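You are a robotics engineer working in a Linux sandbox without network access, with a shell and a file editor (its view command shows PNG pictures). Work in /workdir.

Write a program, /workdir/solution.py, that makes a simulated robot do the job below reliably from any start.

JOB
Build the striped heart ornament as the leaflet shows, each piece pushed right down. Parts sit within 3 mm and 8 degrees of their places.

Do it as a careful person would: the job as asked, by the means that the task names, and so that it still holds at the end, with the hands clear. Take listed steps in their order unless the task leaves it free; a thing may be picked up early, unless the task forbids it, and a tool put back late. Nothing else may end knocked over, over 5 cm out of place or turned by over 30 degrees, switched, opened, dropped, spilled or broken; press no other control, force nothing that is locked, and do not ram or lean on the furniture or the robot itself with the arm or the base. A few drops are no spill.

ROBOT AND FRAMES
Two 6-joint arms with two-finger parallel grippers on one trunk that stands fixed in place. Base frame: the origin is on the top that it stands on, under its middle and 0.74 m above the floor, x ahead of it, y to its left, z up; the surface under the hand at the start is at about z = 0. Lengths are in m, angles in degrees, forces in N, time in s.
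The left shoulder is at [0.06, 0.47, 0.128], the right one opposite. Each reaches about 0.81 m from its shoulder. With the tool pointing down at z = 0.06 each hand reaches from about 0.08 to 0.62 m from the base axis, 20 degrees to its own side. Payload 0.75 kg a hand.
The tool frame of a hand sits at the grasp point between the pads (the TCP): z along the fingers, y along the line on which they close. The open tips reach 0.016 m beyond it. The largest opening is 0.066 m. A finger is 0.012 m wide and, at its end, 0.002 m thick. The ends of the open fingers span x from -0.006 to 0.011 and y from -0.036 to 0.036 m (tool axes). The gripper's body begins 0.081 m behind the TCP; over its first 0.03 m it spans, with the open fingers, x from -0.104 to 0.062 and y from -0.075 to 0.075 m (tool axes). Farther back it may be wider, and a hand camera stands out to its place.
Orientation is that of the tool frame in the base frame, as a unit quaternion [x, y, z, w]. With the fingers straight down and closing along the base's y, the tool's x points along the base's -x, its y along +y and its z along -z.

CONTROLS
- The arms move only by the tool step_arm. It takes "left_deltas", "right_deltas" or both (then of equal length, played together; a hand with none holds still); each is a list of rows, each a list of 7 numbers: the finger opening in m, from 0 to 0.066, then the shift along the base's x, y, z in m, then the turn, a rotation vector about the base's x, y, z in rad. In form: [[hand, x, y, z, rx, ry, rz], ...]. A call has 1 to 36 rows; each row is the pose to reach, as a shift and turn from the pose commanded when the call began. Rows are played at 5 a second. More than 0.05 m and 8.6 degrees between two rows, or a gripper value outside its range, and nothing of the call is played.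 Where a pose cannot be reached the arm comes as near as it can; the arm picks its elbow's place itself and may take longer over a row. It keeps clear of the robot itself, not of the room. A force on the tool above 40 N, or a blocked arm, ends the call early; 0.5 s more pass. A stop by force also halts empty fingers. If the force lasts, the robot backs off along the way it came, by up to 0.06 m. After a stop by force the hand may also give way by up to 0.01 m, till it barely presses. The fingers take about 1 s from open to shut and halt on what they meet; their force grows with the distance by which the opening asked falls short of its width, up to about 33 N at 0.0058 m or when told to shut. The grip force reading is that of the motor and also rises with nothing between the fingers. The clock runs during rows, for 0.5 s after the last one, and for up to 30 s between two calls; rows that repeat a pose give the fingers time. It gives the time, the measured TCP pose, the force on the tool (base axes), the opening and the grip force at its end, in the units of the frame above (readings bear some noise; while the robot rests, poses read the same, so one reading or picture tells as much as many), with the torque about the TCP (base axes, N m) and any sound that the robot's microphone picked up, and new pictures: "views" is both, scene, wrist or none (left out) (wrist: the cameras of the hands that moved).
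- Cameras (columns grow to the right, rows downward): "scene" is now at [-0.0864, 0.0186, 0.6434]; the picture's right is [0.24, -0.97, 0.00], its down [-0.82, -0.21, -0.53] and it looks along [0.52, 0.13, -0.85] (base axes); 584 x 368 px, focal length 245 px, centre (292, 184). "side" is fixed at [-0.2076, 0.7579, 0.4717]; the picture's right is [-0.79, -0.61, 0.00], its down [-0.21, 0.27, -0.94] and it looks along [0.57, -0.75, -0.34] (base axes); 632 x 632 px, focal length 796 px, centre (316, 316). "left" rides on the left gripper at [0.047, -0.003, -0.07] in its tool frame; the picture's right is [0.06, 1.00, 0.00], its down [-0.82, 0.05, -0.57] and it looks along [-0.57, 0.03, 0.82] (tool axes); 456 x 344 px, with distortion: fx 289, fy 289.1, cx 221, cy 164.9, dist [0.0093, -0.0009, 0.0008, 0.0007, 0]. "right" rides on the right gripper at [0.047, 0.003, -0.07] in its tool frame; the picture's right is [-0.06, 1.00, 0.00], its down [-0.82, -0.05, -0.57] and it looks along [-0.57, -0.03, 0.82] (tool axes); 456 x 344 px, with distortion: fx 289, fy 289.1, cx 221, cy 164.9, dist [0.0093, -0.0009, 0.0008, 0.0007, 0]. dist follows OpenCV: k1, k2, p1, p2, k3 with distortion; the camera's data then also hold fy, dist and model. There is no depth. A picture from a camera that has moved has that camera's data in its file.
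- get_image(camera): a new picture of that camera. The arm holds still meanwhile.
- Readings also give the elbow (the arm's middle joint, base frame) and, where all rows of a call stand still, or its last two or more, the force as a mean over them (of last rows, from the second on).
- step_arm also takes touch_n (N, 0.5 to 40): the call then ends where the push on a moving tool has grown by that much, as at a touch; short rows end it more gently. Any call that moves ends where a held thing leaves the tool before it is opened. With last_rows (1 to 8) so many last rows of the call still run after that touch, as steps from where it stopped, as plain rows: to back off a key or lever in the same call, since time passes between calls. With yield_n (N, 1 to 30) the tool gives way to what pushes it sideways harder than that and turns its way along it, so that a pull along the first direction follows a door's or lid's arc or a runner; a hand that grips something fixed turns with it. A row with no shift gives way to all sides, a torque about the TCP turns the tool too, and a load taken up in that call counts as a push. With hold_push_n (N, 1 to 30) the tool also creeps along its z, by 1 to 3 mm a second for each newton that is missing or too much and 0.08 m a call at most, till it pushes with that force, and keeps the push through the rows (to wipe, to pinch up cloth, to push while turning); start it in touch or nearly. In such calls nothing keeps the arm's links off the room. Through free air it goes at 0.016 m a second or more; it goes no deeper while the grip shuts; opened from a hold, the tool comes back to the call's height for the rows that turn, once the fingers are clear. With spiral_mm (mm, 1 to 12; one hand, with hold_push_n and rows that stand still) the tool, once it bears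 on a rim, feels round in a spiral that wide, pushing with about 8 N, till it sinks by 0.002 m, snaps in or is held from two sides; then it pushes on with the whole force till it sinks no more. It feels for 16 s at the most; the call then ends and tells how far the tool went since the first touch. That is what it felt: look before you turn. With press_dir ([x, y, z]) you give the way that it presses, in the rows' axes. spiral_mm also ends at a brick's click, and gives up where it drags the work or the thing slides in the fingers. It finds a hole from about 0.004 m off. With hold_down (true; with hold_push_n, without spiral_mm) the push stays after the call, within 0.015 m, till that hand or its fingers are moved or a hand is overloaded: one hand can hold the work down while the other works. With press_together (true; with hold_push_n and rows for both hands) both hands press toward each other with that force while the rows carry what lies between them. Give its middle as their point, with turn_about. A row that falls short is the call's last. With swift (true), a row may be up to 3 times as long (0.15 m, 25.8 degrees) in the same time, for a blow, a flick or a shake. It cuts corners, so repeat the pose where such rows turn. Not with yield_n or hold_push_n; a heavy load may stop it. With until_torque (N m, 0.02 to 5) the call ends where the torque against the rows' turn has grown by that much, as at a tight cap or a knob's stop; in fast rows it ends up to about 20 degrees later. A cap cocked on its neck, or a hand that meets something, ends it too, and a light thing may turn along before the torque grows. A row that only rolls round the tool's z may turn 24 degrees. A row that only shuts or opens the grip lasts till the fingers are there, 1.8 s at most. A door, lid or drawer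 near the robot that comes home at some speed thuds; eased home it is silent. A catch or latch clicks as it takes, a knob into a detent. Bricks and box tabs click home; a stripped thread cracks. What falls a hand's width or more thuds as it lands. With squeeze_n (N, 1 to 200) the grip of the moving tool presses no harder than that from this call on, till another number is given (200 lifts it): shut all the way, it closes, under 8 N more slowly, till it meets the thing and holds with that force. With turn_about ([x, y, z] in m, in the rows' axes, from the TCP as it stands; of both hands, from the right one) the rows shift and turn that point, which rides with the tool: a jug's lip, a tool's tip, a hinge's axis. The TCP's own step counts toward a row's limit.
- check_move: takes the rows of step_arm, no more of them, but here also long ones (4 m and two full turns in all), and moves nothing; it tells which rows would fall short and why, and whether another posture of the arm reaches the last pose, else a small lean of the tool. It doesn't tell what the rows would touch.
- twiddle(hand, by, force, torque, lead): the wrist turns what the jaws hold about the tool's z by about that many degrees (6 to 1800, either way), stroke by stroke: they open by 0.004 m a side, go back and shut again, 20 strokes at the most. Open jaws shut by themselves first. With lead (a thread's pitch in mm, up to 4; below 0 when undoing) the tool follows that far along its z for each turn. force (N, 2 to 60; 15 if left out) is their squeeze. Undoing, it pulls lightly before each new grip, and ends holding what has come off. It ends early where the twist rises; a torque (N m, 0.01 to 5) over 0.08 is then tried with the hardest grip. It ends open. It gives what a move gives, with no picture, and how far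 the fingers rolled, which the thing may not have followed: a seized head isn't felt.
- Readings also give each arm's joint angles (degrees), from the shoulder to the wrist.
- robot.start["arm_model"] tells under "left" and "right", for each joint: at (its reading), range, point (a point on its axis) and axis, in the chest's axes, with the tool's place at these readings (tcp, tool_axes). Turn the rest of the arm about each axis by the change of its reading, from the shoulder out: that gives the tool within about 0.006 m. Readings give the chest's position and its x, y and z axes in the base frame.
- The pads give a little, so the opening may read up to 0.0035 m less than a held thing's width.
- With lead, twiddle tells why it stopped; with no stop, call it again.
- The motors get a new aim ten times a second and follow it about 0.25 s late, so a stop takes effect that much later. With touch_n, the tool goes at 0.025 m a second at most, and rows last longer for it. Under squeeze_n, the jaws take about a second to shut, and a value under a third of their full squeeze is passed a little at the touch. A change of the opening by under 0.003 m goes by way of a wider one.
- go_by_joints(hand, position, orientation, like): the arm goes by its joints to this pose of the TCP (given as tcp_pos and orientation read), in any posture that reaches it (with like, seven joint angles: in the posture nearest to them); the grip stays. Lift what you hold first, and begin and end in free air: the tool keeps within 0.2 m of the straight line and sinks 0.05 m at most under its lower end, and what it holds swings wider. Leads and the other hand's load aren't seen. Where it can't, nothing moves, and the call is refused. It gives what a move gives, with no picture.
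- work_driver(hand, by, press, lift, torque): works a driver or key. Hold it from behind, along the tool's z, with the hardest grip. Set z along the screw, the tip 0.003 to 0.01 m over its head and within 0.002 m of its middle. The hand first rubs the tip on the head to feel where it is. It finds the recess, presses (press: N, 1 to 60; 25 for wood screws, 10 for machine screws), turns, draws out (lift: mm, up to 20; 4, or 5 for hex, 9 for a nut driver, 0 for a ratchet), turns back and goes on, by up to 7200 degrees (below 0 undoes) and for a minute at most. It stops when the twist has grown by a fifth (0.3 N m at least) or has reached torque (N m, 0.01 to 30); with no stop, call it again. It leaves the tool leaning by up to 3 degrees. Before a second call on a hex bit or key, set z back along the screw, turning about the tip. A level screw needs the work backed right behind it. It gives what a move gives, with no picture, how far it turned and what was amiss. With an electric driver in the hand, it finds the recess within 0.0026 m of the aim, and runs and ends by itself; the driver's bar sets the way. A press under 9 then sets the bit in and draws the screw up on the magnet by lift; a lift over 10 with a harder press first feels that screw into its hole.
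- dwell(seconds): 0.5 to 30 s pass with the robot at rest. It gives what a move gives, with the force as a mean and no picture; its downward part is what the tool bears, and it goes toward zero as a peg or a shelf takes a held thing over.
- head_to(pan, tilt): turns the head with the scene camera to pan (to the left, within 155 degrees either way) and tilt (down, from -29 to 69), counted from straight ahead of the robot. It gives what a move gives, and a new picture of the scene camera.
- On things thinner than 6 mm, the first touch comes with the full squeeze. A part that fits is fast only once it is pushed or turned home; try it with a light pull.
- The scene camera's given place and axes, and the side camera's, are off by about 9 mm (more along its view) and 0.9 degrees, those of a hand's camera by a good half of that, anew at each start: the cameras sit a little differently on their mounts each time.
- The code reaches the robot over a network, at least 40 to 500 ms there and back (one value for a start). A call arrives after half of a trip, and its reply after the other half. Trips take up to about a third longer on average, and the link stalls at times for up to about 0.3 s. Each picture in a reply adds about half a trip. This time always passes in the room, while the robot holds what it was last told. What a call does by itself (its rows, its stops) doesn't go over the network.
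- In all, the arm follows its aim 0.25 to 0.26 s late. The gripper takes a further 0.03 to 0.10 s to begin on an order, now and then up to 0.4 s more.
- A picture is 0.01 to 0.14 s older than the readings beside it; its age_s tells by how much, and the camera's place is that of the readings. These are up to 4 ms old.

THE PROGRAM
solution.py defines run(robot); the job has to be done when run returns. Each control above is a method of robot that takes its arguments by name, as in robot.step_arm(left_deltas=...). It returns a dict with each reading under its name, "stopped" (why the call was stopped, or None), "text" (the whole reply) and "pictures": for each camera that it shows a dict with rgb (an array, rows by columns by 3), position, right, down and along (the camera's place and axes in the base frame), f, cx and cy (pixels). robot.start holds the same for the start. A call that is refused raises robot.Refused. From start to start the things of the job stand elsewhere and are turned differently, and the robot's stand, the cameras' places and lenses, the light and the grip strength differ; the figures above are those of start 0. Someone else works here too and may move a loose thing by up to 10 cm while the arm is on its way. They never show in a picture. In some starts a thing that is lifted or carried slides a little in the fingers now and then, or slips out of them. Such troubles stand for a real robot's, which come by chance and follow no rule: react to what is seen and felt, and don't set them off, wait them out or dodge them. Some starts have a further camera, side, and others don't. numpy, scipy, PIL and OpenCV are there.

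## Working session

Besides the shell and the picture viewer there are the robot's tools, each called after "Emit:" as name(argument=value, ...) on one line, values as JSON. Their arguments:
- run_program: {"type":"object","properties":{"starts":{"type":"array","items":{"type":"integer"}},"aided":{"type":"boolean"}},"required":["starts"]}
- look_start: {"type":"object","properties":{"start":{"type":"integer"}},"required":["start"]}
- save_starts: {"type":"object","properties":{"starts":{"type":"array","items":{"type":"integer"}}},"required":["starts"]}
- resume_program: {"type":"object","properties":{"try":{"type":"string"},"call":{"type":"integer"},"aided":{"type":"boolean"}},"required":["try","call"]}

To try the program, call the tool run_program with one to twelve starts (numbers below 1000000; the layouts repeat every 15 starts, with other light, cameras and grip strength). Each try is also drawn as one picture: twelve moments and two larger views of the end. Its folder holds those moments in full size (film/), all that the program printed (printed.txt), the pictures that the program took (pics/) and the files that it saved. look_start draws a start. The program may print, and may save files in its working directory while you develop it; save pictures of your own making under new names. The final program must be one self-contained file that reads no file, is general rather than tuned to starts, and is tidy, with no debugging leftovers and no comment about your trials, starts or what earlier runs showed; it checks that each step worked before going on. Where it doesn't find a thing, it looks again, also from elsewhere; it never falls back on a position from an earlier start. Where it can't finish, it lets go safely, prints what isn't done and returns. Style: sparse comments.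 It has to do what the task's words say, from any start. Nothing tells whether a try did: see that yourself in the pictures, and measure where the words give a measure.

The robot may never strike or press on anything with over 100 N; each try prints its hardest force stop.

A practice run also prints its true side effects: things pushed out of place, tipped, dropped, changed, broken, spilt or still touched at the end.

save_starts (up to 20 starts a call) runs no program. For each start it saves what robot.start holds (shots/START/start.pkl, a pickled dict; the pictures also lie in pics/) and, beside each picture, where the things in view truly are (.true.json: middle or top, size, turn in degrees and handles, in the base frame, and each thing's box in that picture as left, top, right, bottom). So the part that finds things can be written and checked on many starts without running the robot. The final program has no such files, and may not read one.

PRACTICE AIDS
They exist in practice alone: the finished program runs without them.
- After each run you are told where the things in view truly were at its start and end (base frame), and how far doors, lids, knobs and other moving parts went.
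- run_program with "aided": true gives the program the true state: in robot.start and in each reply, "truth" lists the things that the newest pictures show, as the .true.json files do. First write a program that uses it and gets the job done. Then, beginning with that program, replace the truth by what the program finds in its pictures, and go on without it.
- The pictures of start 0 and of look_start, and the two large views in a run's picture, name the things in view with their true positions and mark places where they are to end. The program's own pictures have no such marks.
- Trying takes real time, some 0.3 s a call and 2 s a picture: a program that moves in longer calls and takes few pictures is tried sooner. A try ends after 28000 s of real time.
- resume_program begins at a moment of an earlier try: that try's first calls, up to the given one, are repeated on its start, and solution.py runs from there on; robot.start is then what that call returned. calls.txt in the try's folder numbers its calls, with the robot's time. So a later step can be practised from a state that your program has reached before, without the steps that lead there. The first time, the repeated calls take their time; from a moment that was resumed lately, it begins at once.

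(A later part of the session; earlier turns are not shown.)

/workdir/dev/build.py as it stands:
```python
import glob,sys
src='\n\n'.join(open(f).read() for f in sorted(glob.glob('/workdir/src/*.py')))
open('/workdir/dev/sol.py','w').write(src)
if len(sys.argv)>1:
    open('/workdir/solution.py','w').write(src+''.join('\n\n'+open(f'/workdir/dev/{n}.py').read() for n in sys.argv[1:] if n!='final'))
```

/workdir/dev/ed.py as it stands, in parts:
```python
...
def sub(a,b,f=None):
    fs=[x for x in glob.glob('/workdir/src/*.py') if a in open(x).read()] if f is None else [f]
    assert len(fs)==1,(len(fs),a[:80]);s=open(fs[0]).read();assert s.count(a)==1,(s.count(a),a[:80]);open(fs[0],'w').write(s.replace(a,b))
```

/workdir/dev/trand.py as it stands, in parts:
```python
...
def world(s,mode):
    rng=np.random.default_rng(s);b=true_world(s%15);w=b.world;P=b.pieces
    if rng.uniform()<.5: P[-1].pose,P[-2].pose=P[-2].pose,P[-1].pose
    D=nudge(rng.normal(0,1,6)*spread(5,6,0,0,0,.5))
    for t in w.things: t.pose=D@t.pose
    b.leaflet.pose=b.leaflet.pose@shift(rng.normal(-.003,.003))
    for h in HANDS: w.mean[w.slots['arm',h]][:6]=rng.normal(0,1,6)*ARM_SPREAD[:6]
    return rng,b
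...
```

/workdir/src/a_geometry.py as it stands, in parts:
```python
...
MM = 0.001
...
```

```bash
cd /workdir/dev && cat ed.py && python3 - <<'E'
from ed import sub
sub("if thing and self.world.readings[hand].opening < 5 * MM:","if thing and self.world.readings[hand].opening < 0.6 * thing.width:")
E
cd .. && python3 dev/build.py log && cat src/a_geometry.py src/b_kinematics.py
```

```text
import glob
def sub(a,b,f=None):
    fs=[x for x in glob.glob('/workdir/src/*.py') if a in open(x).read()] if f is None else [f]
    assert len(fs)==1,(len(fs),a[:80]);s=open(fs[0]).read();assert s.count(a)==1,(s.count(a),a[:80]);open(fs[0],'w').write(s.replace(a,b))
"""Builds the striped heart ornament.

Wire models of the parts are fitted to every picture. One filter estimates the parts' poses
together with the errors of the arms and cameras, and all moves are planned in that estimate.
Poses are 4 x 4 matrices in metres, angles are in degrees, and shapes are drawn in millimetres.
"""
import heapq
import itertools
from collections import namedtuple
from functools import cached_property

import cv2
import numpy as np
from scipy.spatial import ConvexHull

MM = 0.001
DEG = np.pi / 180
HANDS = ("left", "right")
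OTHER = {"left": "right", "right": "left"}
SIDE = {"left": 1, "right": -1}
norm = np.linalg.norm


class Setback(Exception):
    """A step did not work and has to be tried anew."""


# ---------------------------------------------------------------- poses

def shift(x=0.0, y=0.0, z=0.0):
    T = np.eye(4)
    T[:3, 3] = x, y, z
    return T


def turn(axis, angle):
    i, j = {"x": (1, 2), "y": (2, 0), "z": (0, 1)}[axis]
    T = np.eye(4)
    T[i, i] = T[j, j] = np.cos(angle * DEG)
    T[j, i] = np.sin(angle * DEG)
    T[i, j] = -T[j, i]
    return T


def nudge(twist):
    T = shift(*twist[:3])
    T[:3, :3] = cv2.Rodrigues(np.array(twist[3:], float))[0]
    return T


def twist_of(T):
    return np.r_[T[:3, 3], cv2.Rodrigues(T[:3, :3].copy())[0].ravel()]


def angle_between(A, B):
    return np.arccos(np.clip((np.sum(A[:3, :3] * B[:3, :3]) - 1) / 2, -1, 1)) / DEG


def distance(A, B):
    return norm(A[:3, 3] - B[:3, 3])


def heading(T):
    return np.arctan2(T[1, 0], T[0, 0]) / DEG


def inv(T):
    U = np.eye(4)
    U[:3, :3] = T[:3, :3].T
    U[:3, 3] = -T[:3, 3] @ T[:3, :3]
    return U


def apply(T, points):
    return points @ T[:3, :3].T + T[:3, 3]


def adjoint(T):
    A = np.zeros((6, 6))
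    A[:3, :3] = A[3:, 3:] = T[:3, :3]
    A[:3, 3:] = np.cross(T[:3, 3], T[:3, :3].T).T
    return A


def between(A, B, share):
    return A @ nudge(share * twist_of(inv(A) @ B))


def unit(v):
    return v / np.maximum(norm(v, axis=-1, keepdims=True), 1e-12)


def spread(x, y, z, roll, pitch, yaw):
    return np.r_[np.array([x, y, z]) * MM, np.array([roll, pitch, yaw]) * DEG]


def sigmoid(x):
    return 0.5 + 0.5 * np.tanh(x / 2)


# ---------------------------------------------------------------- shapes

def rectangle(a, b, z, x=0, y=0):
    return np.array([[x + a, y + b, z], [x - a, y + b, z], [x - a, y - b, z], [x + a, y - b, z]], float)


def oval(a, b, z, corners=32):
    t = np.arange(corners) * 2 * np.pi / corners
    return np.c_[a * np.cos(t), b * np.sin(t), np.full(corners, z)]


def box(xs, ys, zs):
    return np.array(list(itertools.product(xs, ys, zs)), float)


class Solid:
    """The convex hull of some corners."""

    def __init__(self, *corners):
        self.corners = np.concatenate(corners) * MM
        hull = ConvexHull(self.corners)
        low, high = self.corners.min(0), self.corners.max(0)
        bounds = np.r_[np.c_[np.eye(3), -high], np.c_[-np.eye(3), low]]
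        self.planes = np.unique(np.r_[hull.equations, bounds].round(6), axis=0)
        self.triangles = self.corners[hull.simplices]
        self.centre = (low + high) / 2
        self.radius = norm(self.corners - self.centre, axis=1).max()

    @cached_property
    def skin(self):
        points, spacing = [], max(4 * MM, self.radius / 12)
        for a, b, c in self.triangles:
            n = int(3 * max(norm(a - b), norm(b - c), norm(c - a)) / spacing) + 1
            i, j = np.triu_indices(n + 1)
            points.append(a + np.outer(i / n, b - a) + np.outer(1 - j / n, c - a))
        points = np.concatenate(points)
        keep = np.unique((points / spacing).round(), axis=0, return_index=True)[1]
        return np.r_[self.corners, points[keep]]

    def apart(self, points):
        return (points @ self.planes[:, :3].T + self.planes[:, 3]).max(1)

    def blocks(self, eye, points, margin):
        height = self.planes[:, :3] @ eye + self.planes[:, 3] - margin
        slope = (points - eye) @ self.planes[:, :3].T + 1e-12
        t = -height / slope
        return np.where(slope < 0, t, 0).max(1) < np.where(slope > 0, t, 1).min(1)


BODY, HOLE, BORE, TRIM = range(4)


class Shape:
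    """Solids, and points along their edges with the normals and widths of the two faces there."""

    def __init__(self, rests=(np.eye(4),), twins=(np.eye(4), turn("z", 180)), step=2.5, rounding=0.3):
        self.rests, self.twins, self.step, self.rounding = rests, twins, step, rounding
        self.solids, self.edges, self.passage = [], [], None

    def edge(self, a, b, faces, widths, outward, kind):
        count = max(1, round(norm(b - a) / (self.step if norm(b - a) > 15 else 1.5)))
        sharp = kind in (HOLE, BORE) or faces[0] @ faces[1] < 0.8
        rest = np.r_[unit(b - a), faces[0], faces[1], unit(outward), np.array(widths) * MM, sharp, kind]
        self.edges += [np.r_[(a + (b - a) * (k + 0.5) / count) * MM, rest] for k in range(count)]

    def loft(self, A, B, kind=BODY, caps=(True, True)):
        centre = (A.mean(0) + B.mean(0)) / 2
        up = unit(B.mean(0) - centre)
        N = unit(np.cross(np.roll(A, -1, 0) - A, B - A))
        N *= np.sign(((A - centre) * N).sum(1))[:, None]
        sides = norm(np.roll(A, -1, 0) - A, axis=1)
        for i in range(len(A)):
            for ring, cap, there in ((A, -up, caps[0]), (B, up, caps[1])):
                if there:
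                    across = unit(N[i - 1] - up * (N[i - 1] @ up))
                    widths = norm(B[i] - A[i]), np.ptp(ring @ across)
                    self.edge(ring[i - 1], ring[i], (N[i - 1], cap), widths, N[i - 1] + cap, kind)
            self.edge(A[i], B[i], (N[i - 1], N[i]), sides[[i - 1, i]], N[i - 1] + N[i], kind)
        self.solids.append(Solid(A, B))
        return self

    def hole(self, rim, kind=HOLE):
        face = np.array([0, 0, np.sign(rim[0, 2]) * (1 if kind == HOLE else -1)])
        for a, b in zip(np.roll(rim, 1, 0), rim):
            self.edge(a, b, (face, face), (12, 12), rim.mean(0) - (a + b) / 2, kind)
        return self

    def bore(self, rim):
        """A hole right through, so that the far rim shows within the near one."""
        rims = rim, rim * [1, 1, -1]
        for end, kind in itertools.product(rims, (HOLE, BORE)):
            self.hole(end, kind)
        self.passage = Solid(*rims)
        return self

    @cached_property
    def table(self):
        return np.array(self.edges)

    @cached_property
    def stretch(self):
        """Numbers the stretches of edge whose points share their errors."""
        key = np.c_[self.table[:, :3] / (16 * self.step * MM), 1.4 * self.table[:, 12:15], self.table[:, 18]]
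        return np.unique(key.round() + 0, axis=0, return_inverse=True)[1].ravel()

    @cached_property
    def corners(self):
        return np.concatenate([solid.corners for solid in self.solids])

    @cached_property
    def radius(self):
        return norm(self.corners, axis=1).max()

    @cached_property
    def long_axis(self):
        half = self.corners.max(0)
        return half * (half == half.max())

    def foot(self, T):
        return apply(T, self.corners)[:, 2].min()

    def at(self, T):
        return [(solid, T) for solid in self.solids]


def slat_shape(bottom, top, tenons=False):
    shape = Shape(rests=[turn("x", a) for a in (0, 90, 180)])
    shape.loft(rectangle(bottom / 2, 11, -11.5), rectangle(top / 2, 11, 11.5))
    if not tenons:
        return shape.bore(rectangle(6.5, 6.5, 11.5))
    shape.hole(rectangle(6.5, 6.5, -11.5))
    for x in (-42.3, 42.3):
        shoulder = rectangle(11.9, 4.15, 21.7, x)
        shape.loft(rectangle(11.9, 4.15, 11.5, x), shoulder, TRIM)
        shape.loft(shoulder, rectangle(9.9, 2.3, 23.5, x), TRIM, (False, True))
    return shape


def lobe_shape():
    t = np.linspace(0, np.pi, 25)
    arc = np.c_[41.5 * np.cos(t), np.full(25, -11), 40 * np.sin(t) - 20]
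    return Shape(rests=[turn("x", a) for a in (0, 90, 180)]).loft(arc, arc + [0, 22, 0])


def upright_twins(step):
    return [turn("z", a) @ turn("x", b) for b in (0, 180) for a in range(0, 360, step)]


def dowel_shape():
    shape = Shape(rests=[np.eye(4), turn("y", 90)], twins=upright_twins(90), rounding=0)
    shape.loft(rectangle(6, 6, -78.5), rectangle(6, 6, 78.5))
    for end in (-1, 1):
        shape.loft(rectangle(6, 6, 78.5 * end), rectangle(4, 4, 80.5 * end), caps=(False, True))
    return shape


def spool_shape():
    shape = Shape(rests=[np.eye(4), turn("y", 90)], twins=upright_twins(30))
    for radius, low, high in ((16.15, -17, -8), (11.2, -8, 8), (16.15, 8, 17)):
        shape.loft(oval(radius, radius, low), oval(radius, radius, high))
    return shape.bore(oval(9, 9, 17))


def leaflet_shape():
    shape = Shape(twins=[np.eye(4)], step=10)
    sheet = np.array([[0, -210, 0], [0, 210, 0], [191, 210, 264], [191, -210, 264]], float)
    shape.loft(sheet, sheet + [1.6, 0, -1.2])
    shape.solids.append(Solid(sheet + [2, 0, 0], box([193], (-210, 210), [0])))
    return shape


def finger_shape(side):
    """A finger whose pad lies at y = 0, with the edges that its own camera sees."""
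    mirror = np.array([1.0, side, 1])
    shape = Shape(rounding=0)
    shape.solids.append(Solid(*[mirror * ring for ring in (
        box((-3, 9), (0, 2.5), [16]), box((-15, 18), (2, 16), [-16]),
        box((-27, 30), (4, 27), [-50]), box((-22, 24), (4, 29), [-72]))]))
    for a, b, outward in (((-1.1, 0.1, 16), (8.8, 0.1, 16), (0, -1, 0)),
                          ((-1.1, 0.1, 16), (-12, 2.9, -16), (-1, -1, 0)),
                          ((8.8, 2, 16), (15.4, 15.4, -16), (1, 0, 0))):
        faces = np.array([[0, 0, 1], [0, 0, -1]])
        shape.edge(mirror * a, mirror * b, faces, (10, 10), mirror * outward, BODY)
    return shape


BOARD_TOP = 9 * MM
BOARD = Shape(step=10).loft(rectangle(360, 150, 0), rectangle(360, 150, 9), TRIM)
HOLDER = Shape(twins=upright_twins(90)).loft(rectangle(20, 20, -10), rectangle(20, 20, 10))
BASE = Shape().loft(oval(80, 55, -16, 64), oval(80, 55, 16, 64)).hole(rectangle(6.2, 6.2, 16))
LEAFLET = leaflet_shape()
FINGERS = {side: finger_shape(side) for side in (1, -1)}
# ---------------------------------------------------------------- arm geometry

SHOULDER = {hand: shift(0.06, 0.47 * SIDE[hand], 0.128) for hand in HANDS}
UPPER_ARM = (0.05955, 0.3)
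FOREARM = 0.3
WRIST = 0.19974
JOINT_AXES = "zyyxyx"
LINKS = [np.eye(4), np.eye(4), shift(UPPER_ARM[0], 0, UPPER_ARM[1]) @ turn("y", -90),
         shift(0.2), shift(FOREARM - 0.2), shift(0.105)]
FLANGE = shift(WRIST - 0.105) @ turn("y", 90)
LINK_MASS = np.array([0, 0.79, 0.32, 0.41, 0.115, 0.6])
LINK_CENTRE = np.array([[0, 0, 0], [20, 0, 226], [105, 0, 0], [51, 0, 0], [47, 0, 10], [8, 0, 25]]) * MM
JOINT_LOW = np.array([-130, -60, 38, -150, 14, -170])
JOINT_HIGH = np.array([130, 67, 165, 150, 122, 170])

PAD = shift(3.5 * MM, 0, 9 * MM)
TIP = shift(3.5 * MM, 0, 16 * MM)
PALM = [Solid(box((-27, 31), (-77, 77), (-72, -100))),
        Solid(box((-40, 30), (-32, 32), (-80, -225))),
        Solid(box([-105], (-23, 23), [-95]), box([-115], (-23, 23), [-117]), box([-75], (-23, 23), [-137]),
              box([-38], (-23, 23), (-112, -132))),
        Solid(box((42, 62), (-10, 10), (-70, -92)), box([25], (-6, 6), (-80, -92)))]


def joint_frames(hand, q):
    T, frames = SHOULDER[hand], []
    for link, axis, angle in zip(LINKS, JOINT_AXES, q):
        T = T @ link @ turn(axis, angle)
        frames.append(T)
    return np.array(frames)


def tool_at(hand, q):
    return joint_frames(hand, q)[-1] @ FLANGE


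def joints_for(hand, T):
    """The elbow-up posture for a tool pose; a pose out of reach gives a straight elbow."""
    wrist = T[:3, 3] - WRIST * T[:3, 2] - SHOULDER[hand][:3, 3]
    a, b, span = np.hypot(*UPPER_ARM), FOREARM, norm(wrist)
    lean = np.arctan2(np.hypot(*wrist[:2]), wrist[2])
    upper = lean - np.arccos(np.clip((a * a + span * span - b * b) / (2 * a * span), -1, 1))
    lower = (lean + np.arccos(np.clip((b * b + span * span - a * a) / (2 * b * span), -1, 1))) / DEG
    waist = np.arctan2(wrist[1], wrist[0]) / DEG
    shoulder = (upper - np.arctan2(*UPPER_ARM)) / DEG
    R = turn("y", 90 - lower) @ turn("z", -waist) @ T @ turn("y", -90)
    hand_angles = np.arctan2([R[1, 0], np.hypot(R[1, 0], R[2, 0]), R[0, 1]], [-R[2, 0], R[0, 0], R[0, 2]])
    return np.r_[waist, shoulder, lower - shoulder, hand_angles / DEG]


def joint_margin(q):
    bracket_to_forearm = 100 + 0.4 * (180 - abs(q[5])) - q[4]
    return min(np.minimum(q - JOINT_LOW, JOINT_HIGH - q).min(), bracket_to_forearm)


def joint_screws(hand, q):
    """Each joint's twist in the base frame, and the torque of gravity about it."""
    frames = joint_frames(hand, q)
    points = frames[:, :3, 3]
    axes = np.array([T[:3, "xyz".index(axis)] for T, axis in zip(frames, JOINT_AXES)])
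    centres = np.array([apply(T, c) for T, c in zip(frames, LINK_CENTRE)])
    moments = np.array([LINK_MASS[i:] @ (centres[i:] - points[i]) for i in range(6)])
    return points, axes, (np.cross(moments, [0, 0, -9.81]) * axes).sum(1)


def hand_solids(T, opening):
    fingers = [(shape.solids[0], T @ shift(y=side * opening / 2)) for side, shape in FINGERS.items()]
    return fingers + [(solid, T) for solid in PALM]


LIMBS = {1: Solid(box((-30, 30), (-45, 45), [0]), box((-30, 85), (-45, 45), [325])),
         2: Solid(box((-25, 90), (-42, 42), (-30, 30)), box([320], (-33, 33), (-30, 30)))}


def limb_solids(hand, q):
    frames = joint_frames(hand, q)
    return [(solid, frames[joint]) for joint, solid in LIMBS.items()]


class Reading:
    """An arm's pose and opening as its motors tell them, and the slack in its joints just then."""

    def __init__(self, hand, tool, opening, before=None):
        self.hand, self.tool, self.opening = hand, tool, opening
        self.q = joints_for(hand, tool)
        self.slack = before.slack * np.exp(-norm(self.q - before.q) / 25) if before else np.zeros(6)

    @cached_property
    def screws(self):
        return joint_screws(self.hand, self.q)


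def read_tool(reply, hand):
    quaternion = unit(np.array(reply[hand + "_orientation"]))
    rotation = 2 * np.arctan2(norm(quaternion[:3]), quaternion[3]) * unit(quaternion[:3])
    return nudge(np.r_[reply[hand + "_tcp_pos"], rotation])


def read_camera(picture):
    u, _, v = np.linalg.svd(np.c_[picture["right"], picture["down"], picture["along"]])
    T = shift(*picture["position"])
    T[:3, :3] = u @ v
    return T
```

```bash
cd /workdir && cat src/c_vision.py
```

```text
# ---------------------------------------------------------------- pictures

# log(red / green) and log(blue / green) against the bench's wood, in the light and in the shade
PAINTS = {"purple": ((0.11, 0.8), (0.16, 0.6)), "blue": ((-0.38, 0.61), (-0.29, 0.5)),
          "pink": ((0.12, 0.36), (0.22, 0.28)), "red": ((0.87, 0.44), (0.65, 0.38)),
          "teal": ((-0.9, 0.33), (-0.65, 0.28)), "grey": ((-0.2, 0.3), (-0.13, 0.21)),
          "wood": ((-0.06, 0.08), (0.07, -0.09))}

Outline = namedtuple("Outline", "points pixels normals rim kind stretch sliver")


def sample(image, pixels, method=cv2.INTER_LINEAR):
    pixels = pixels.astype(np.float32)
    return cv2.remap(image, pixels[..., 0], pixels[..., 1], method, borderMode=cv2.BORDER_REPLICATE)


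def nearness(steps, reach):
    return np.exp(-0.5 * (steps / reach) ** 2) * (np.abs(steps) <= reach)


def neighbours(line):
    """How far inward and outward of each point the next parallel edge of an outline lies."""
    normals, pixels = line.normals.astype(np.float32), line.pixels.astype(np.float32)
    across, along = (axes @ pixels.T for axes in (normals, normals[:, ::-1] * np.float32([1, -1])))
    across, along = (places - places.diagonal()[:, None] for places in (across, along))
    beside = (np.abs(along) < 5) & (np.abs(normals @ normals.T) > 0.8)
    return (across.min(1, keepdims=True, where=beside & (across < -2), initial=-np.inf),
            across.max(1, keepdims=True, where=beside & (across > 2), initial=np.inf))


class View:
    """A picture, with the readings of both arms at that moment."""

    def __init__(self, camera, picture, readings):
        self.camera, self.readings = camera, readings
        self.rgb = np.asarray(picture["rgb"])
        self.size = np.array(self.rgb.shape[1::-1])
        self.read = read_camera(picture)
        self.focal = np.array([picture["f"], picture.get("fy", picture["f"])])
        self.middle = np.array([picture["cx"], picture["cy"]])
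        self.lens = picture.get("dist", np.zeros(5))
        self.covered = np.zeros(self.rgb.shape[:2], np.uint8)
        self.maps = {}

    def project(self, points):
        x, y = (points[:, :2] / np.maximum(points[:, 2:], 2 * MM)).T
        k1, k2, p1, p2, k3 = self.lens
        r = x * x + y * y
        radial = r * (k1 + r * (k2 + r * k3))
        bend = np.stack([x * radial + 2 * p1 * x * y + p2 * (r + 2 * x * x),
                         y * radial + 2 * p2 * x * y + p1 * (r + 2 * y * y)], 1)
        return (np.stack([x, y], 1) + bend * (r < 2.5)[:, None]) * self.focal + self.middle

    def shows(self, pixels, border=3):
        inside = ((pixels > border) & (pixels < self.size - 1 - border)).all(-1)
        x, y = np.moveaxis(np.clip(pixels, 0, self.size - 1).astype(int), -1, 0)
        return inside & (self.covered[y, x] == 0)

    def cover(self, solids, margin):
        mask = np.zeros_like(self.covered)
        for solid, T in solids:
            corners = apply(T, solid.corners)
            corners = corners[corners[:, 2] > 2 * MM]
            if len(corners) > 2:
                cv2.fillConvexPoly(mask, cv2.convexHull(self.project(corners).round().astype(np.int32)), 1)
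        mask[[0, -1]] = mask[:, [0, -1]] = 1
        self.covered = cv2.dilate(mask, np.ones((2 * margin + 1,) * 2, np.uint8))

    def smoothed(self):
        return cv2.GaussianBlur(self.rgb.astype(np.float32), (0, 0), 0.7)

    @cached_property
    def channels(self):
        return self.smoothed() @ np.float32([[0.33, 0.33, 0.33], [1, -1, 0], [0.5, 0.5, -1]]).T

    @cached_property
    def tones(self):
        r, g, b = np.moveaxis(np.log(self.smoothed() + 8), 2, 0)
        tones = np.dstack([r - g, b - g, (r + g + b) / 3])
        wood = tones[(r - b > 0.25) & (g - b > 0.15) & (r - g < 0.45)]
        return tones - (np.median(wood, 0) if len(wood) > 0.02 * r.size else np.float32([0.2, -0.32, 4.76]))

    @cached_property
    def light(self):
        return self.tones[..., 2].copy()

    def paint_distance(self, colour):
        lit, shaded = PAINTS[colour]
        u, v = self.tones[..., 0] - lit[0], self.tones[..., 1] - lit[1]
        du, dv = shaded[0] - lit[0], shaded[1] - lit[1]
        t = np.clip((u * du + v * dv) / (du * du + dv * dv), 0, 1)
        return np.hypot(u - t * du, v - t * dv)

    @cached_property
    def nearest_paints(self):
        return np.sort([self.paint_distance(colour) for colour in PAINTS], 0)[:2].copy()

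    def likeness(self, colour):
        """How much each pixel looks like the colour, from 0 to 1."""
        if colour not in self.maps:
            if colour in PAINTS:
                own, (nearest, second) = self.paint_distance(colour), self.nearest_paints
                value = sigmoid((np.minimum(np.where(own > nearest, nearest, second), 0.35) - own) / 0.03)
            elif colour == "black":
                value = sigmoid((-0.5 - self.light) / 0.1)
            elif colour == "stone":
                value = self.likeness("grey") * sigmoid((self.light + 0.8) / 0.1)
            else:
                value = self.likeness("stone") * (0.4 + 0.6 * sigmoid((self.light - 0.15) / 0.06))
            self.maps[colour] = value.astype(np.float32)
        return self.maps[colour]

    @cached_property
    def ridges(self):
        """Edge strength from 0 to 255 for eight directions of the edge's normal."""
        gx, gy = (cv2.Sobel(self.channels, -1, *d) / 8 for d in ((1, 0), (0, 1)))
        across = [norm(gx * np.cos(a) + gy * np.sin(a), axis=2) for a in np.arange(8) * np.pi / 8]
        strength = np.array([np.maximum(across[k] - across[k - 4], 0) for k in range(8)], np.float32)
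        return (255 * strength / (strength + 5)).astype(np.uint8)

    def hints(self, colour):
        """Over 0.5 where the middle of a thing may be: near its colour or, for bare wood, near edges."""
        if colour:
            return cv2.dilate(cv2.blur(self.likeness(colour), (3, 3)), np.ones((11, 11)))
        return cv2.dilate(self.ridges.max(0), np.ones((31, 31))) / np.float32(255)

    def outline(self, shape, T, screens=(), backdrops=(), clip=True):
        """A shape's edge points, less those behind a screen or before a backdrop; all in the camera's frame."""
        table, eye = shape.table, inv(T)[:3, 3]
        sight = eye - table[:, :3]
        sight *= self.focal[0] / (sight * sight).sum(1, keepdims=True)
        facing = np.einsum("nk,nfk->fn", sight, table[:, 6:12].reshape(-1, 2, 3))
        widths, sharp, kind = facing * table[:, 15:17].T, table[:, 17] > 0, table[:, 18]
        rim = facing.prod(0) < 0
        shown = rim | sharp & (widths.min(0) > 3)
        far = shown & (kind == BORE)
        if far.any():
            exits = table[far, :2] - 2 * table[far, 2:3] * sight[far, :2] / sight[far, 2:]
            shown[far] = (exits @ shape.passage.planes[:, :2].T + shape.passage.planes[:, 3]).max(1) < -norm(eye) / 80
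        index = np.flatnonzero(shown)
        points = apply(T, table[index, :3])
        keep = points[:, 2] > 0.02
        if clip:
            keep &= self.shows(self.project(points))
        index, points = index[keep], points[keep]
        rays, keep = unit(points), np.ones(len(index), bool)
        hiding = [(solid, T, -0.2 * MM, 0) for solid in shape.solids if len(shape.solids) > 1]
        hiding += [(*part, 0.7 * MM, 6 * MM) for part in screens] + [(*part, MM, -1) for part in backdrops]
        for solid, U, margin, short in hiding:
            centre = apply(U, solid.centre)
            near = keep & (centre @ centre - (rays @ centre) ** 2 < (solid.radius + MM) ** 2)
            near &= (kind[index] != BORE) | (U is not T)
            if near.any():
                V = inv(U)
                keep[near] = ~solid.blocks(V[:3, 3], apply(V, points[near] - short * rays[near]), margin)
        index = index[keep]
        worn = shape.rounding * MM * (sharp & (kind == BODY)) * 2 * np.abs(unit(facing.T).prod(1))
        points = apply(T, table[index, :3] - worn[index, None] * table[index, 12:15])
        pixels = self.project(points)
        along, out = (self.project(points + 1e-4 * table[index, k:k + 3] @ T[:3, :3].T) - pixels for k in (3, 12))
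        normals = unit(along[:, ::-1] * [1, -1])
        normals *= np.where((normals * out).sum(1) < 0, -1, 1)[:, None]
        sliver = widths.max(0) * (sharp & (widths.max(0) <= 3))
        return Outline(points, pixels, normals, rim[index], kind[index], shape.stretch[index], sliver[index])

    def across(self, image, line, steps, method=cv2.INTER_LINEAR):
        pixels = line.pixels[:, None] + steps[:, None] * line.normals[:, None]
        aside = line.normals[:, None, ::-1] * [1, -1]
        return sum(sample(image, pixels + k * aside, method) for k in (-1, 0, 1)) / 3

    def colour_steps(self, line, colour, reach):
        """How far along each normal the colour ends, and whether it does."""
        depth = 5
        steps = np.arange(-int(reach.max()) - depth, int(reach.max()) + depth + 1.0)
        total = self.across(self.likeness(colour), line, steps).cumsum(1)
        drop = (2 * total[:, depth:-depth] - total[:, :-2 * depth] - total[:, 2 * depth:]) / depth
        steps = steps[depth:-depth] + 0.5
        drop *= nearness(steps, reach + 1)
        moves = steps[drop.argmax(1)]
        seen = self.shows(line.pixels + moves[:, None] * line.normals)
        return moves, (drop.max(1) > 0.25) & line.rim & (line.kind == BODY) & seen

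    def edge_steps(self, line, colour, reach):
        """How far along each normal the nearest fitting edge lies, and whether there is one."""
        steps = np.arange(-int(2 * np.max(reach)) - 4, int(2 * np.max(reach)) + 5) / 2
        profile = self.across(self.channels, line, steps, cv2.INTER_CUBIC)
        change = profile[:, 4:-2] - profile[:, 2:-4]
        slope = norm(change, axis=2)
        before, here, after = slope[:, :-2], slope[:, 1:-1], slope[:, 2:]
        fitting = np.ones(here.shape)
        if colour:
            like = self.across(self.likeness(colour), line, steps)
            inside, outside = like[:, :-8], like[:, 8:]
            fitting = 0.25 + np.where(line.rim[:, None], np.maximum(inside - outside, 0), inside * outside)
        if colour == "white":
            fitting[~line.rim] = 1
        fitting[line.kind == TRIM] = 1
        fitting[line.kind == HOLE] = change[line.kind == HOLE, 1:-1, 0] < 0
        fitting[line.kind == BORE] = change[line.kind == BORE, 1:-1, 0] > 0
        steps = steps[4:-4]
        peaks = (here > before) & (here >= after) & (here > 2.5)
        if np.max(reach) > 2:
            inward, outward = neighbours(line)
            peaks &= (steps > np.minimum(inward / 2, -2)) & (steps < np.maximum(outward / 2, 2))
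        merit = peaks * here * fitting * nearness(steps, reach)
        best = np.arange(len(merit)), merit.argmax(1)
        bend = np.minimum(before[best] - 2 * here[best] + after[best], -1e-6)
        found = merit[best] > 0
        bloom = 0.12 * line.rim * bool(colour)
        return (steps[best[1]] + 0.25 * (before[best] - after[best]) / bend + bloom) * found, found

    def confirms(self, line, colour):
        """The share of an outline that lies on fitting edges: in all, and in its worst direction."""
        moves, found = self.edge_steps(line, colour, 2)
        found &= np.abs(moves) < 1 + 0.15 * MM * self.focal[0] / line.points[:, 2]
        if colour in PAINTS:
            like = self.across(self.likeness(colour), line, np.array([-4.0, -2, 2, 4]))
            painted = (like[:, :3].max(1) > 0.3) & ~(line.rim & (like[:, 2:].min(1) > 0.6))
            found &= painted | (line.kind != BODY)
        whole, part = (normals.T @ normals for normals in (line.normals, line.normals[found]))
        ratio = np.linalg.solve(whole + 4 * np.eye(2), part + 4 * found.mean() * np.eye(2))
        return found.mean(), np.linalg.eigvals(ratio).real.min()

    def agreement(self, line, colour, shifts):
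        """For each of some shifts of an outline: the shares of it that agree and that are in view."""
        def at(pixels):
            x, y = (np.clip(pixels[..., k] + 0.5, 0, self.size[k] - 1).astype(int) for k in (0, 1))
            return y * self.size[0] + x

        def contrast(image, which):
            step = 1.5 * line.normals[which]
            return image.take(at(pixels[:, which] - step)) - image.take(at(pixels[:, which] + step))

        moved = line.points + shifts[:, None]
        pixels = line.pixels + self.focal * (moved[..., :2] / moved[..., 2:] - line.points[:, :2] / line.points[:, 2:])
        places = at(pixels)
        direction = np.round(np.arctan2(line.normals[:, 1], line.normals[:, 0]) * 8 / np.pi).astype(int) % 8
        merit = self.ridges.take(direction * self.covered.size + places) / np.float32(255)
        rim, hole = line.rim & (line.kind == BODY), line.kind == HOLE
        if colour:
            merit[:, rim] = 0.4 * merit[:, rim] + 0.6 * contrast(self.likeness(colour), rim)
        merit[:, hole] = 0.4 * merit[:, hole] + 0.6 * np.clip(1.5 * contrast(self.light, hole), -1, 1)
        weights = np.where(rim | hole, 1, 0.4)
        seen = (self.covered.take(places) == 0) * weights / max(weights.sum(), 1)
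        return np.array([(seen * merit).sum(1), seen.sum(1)])
```

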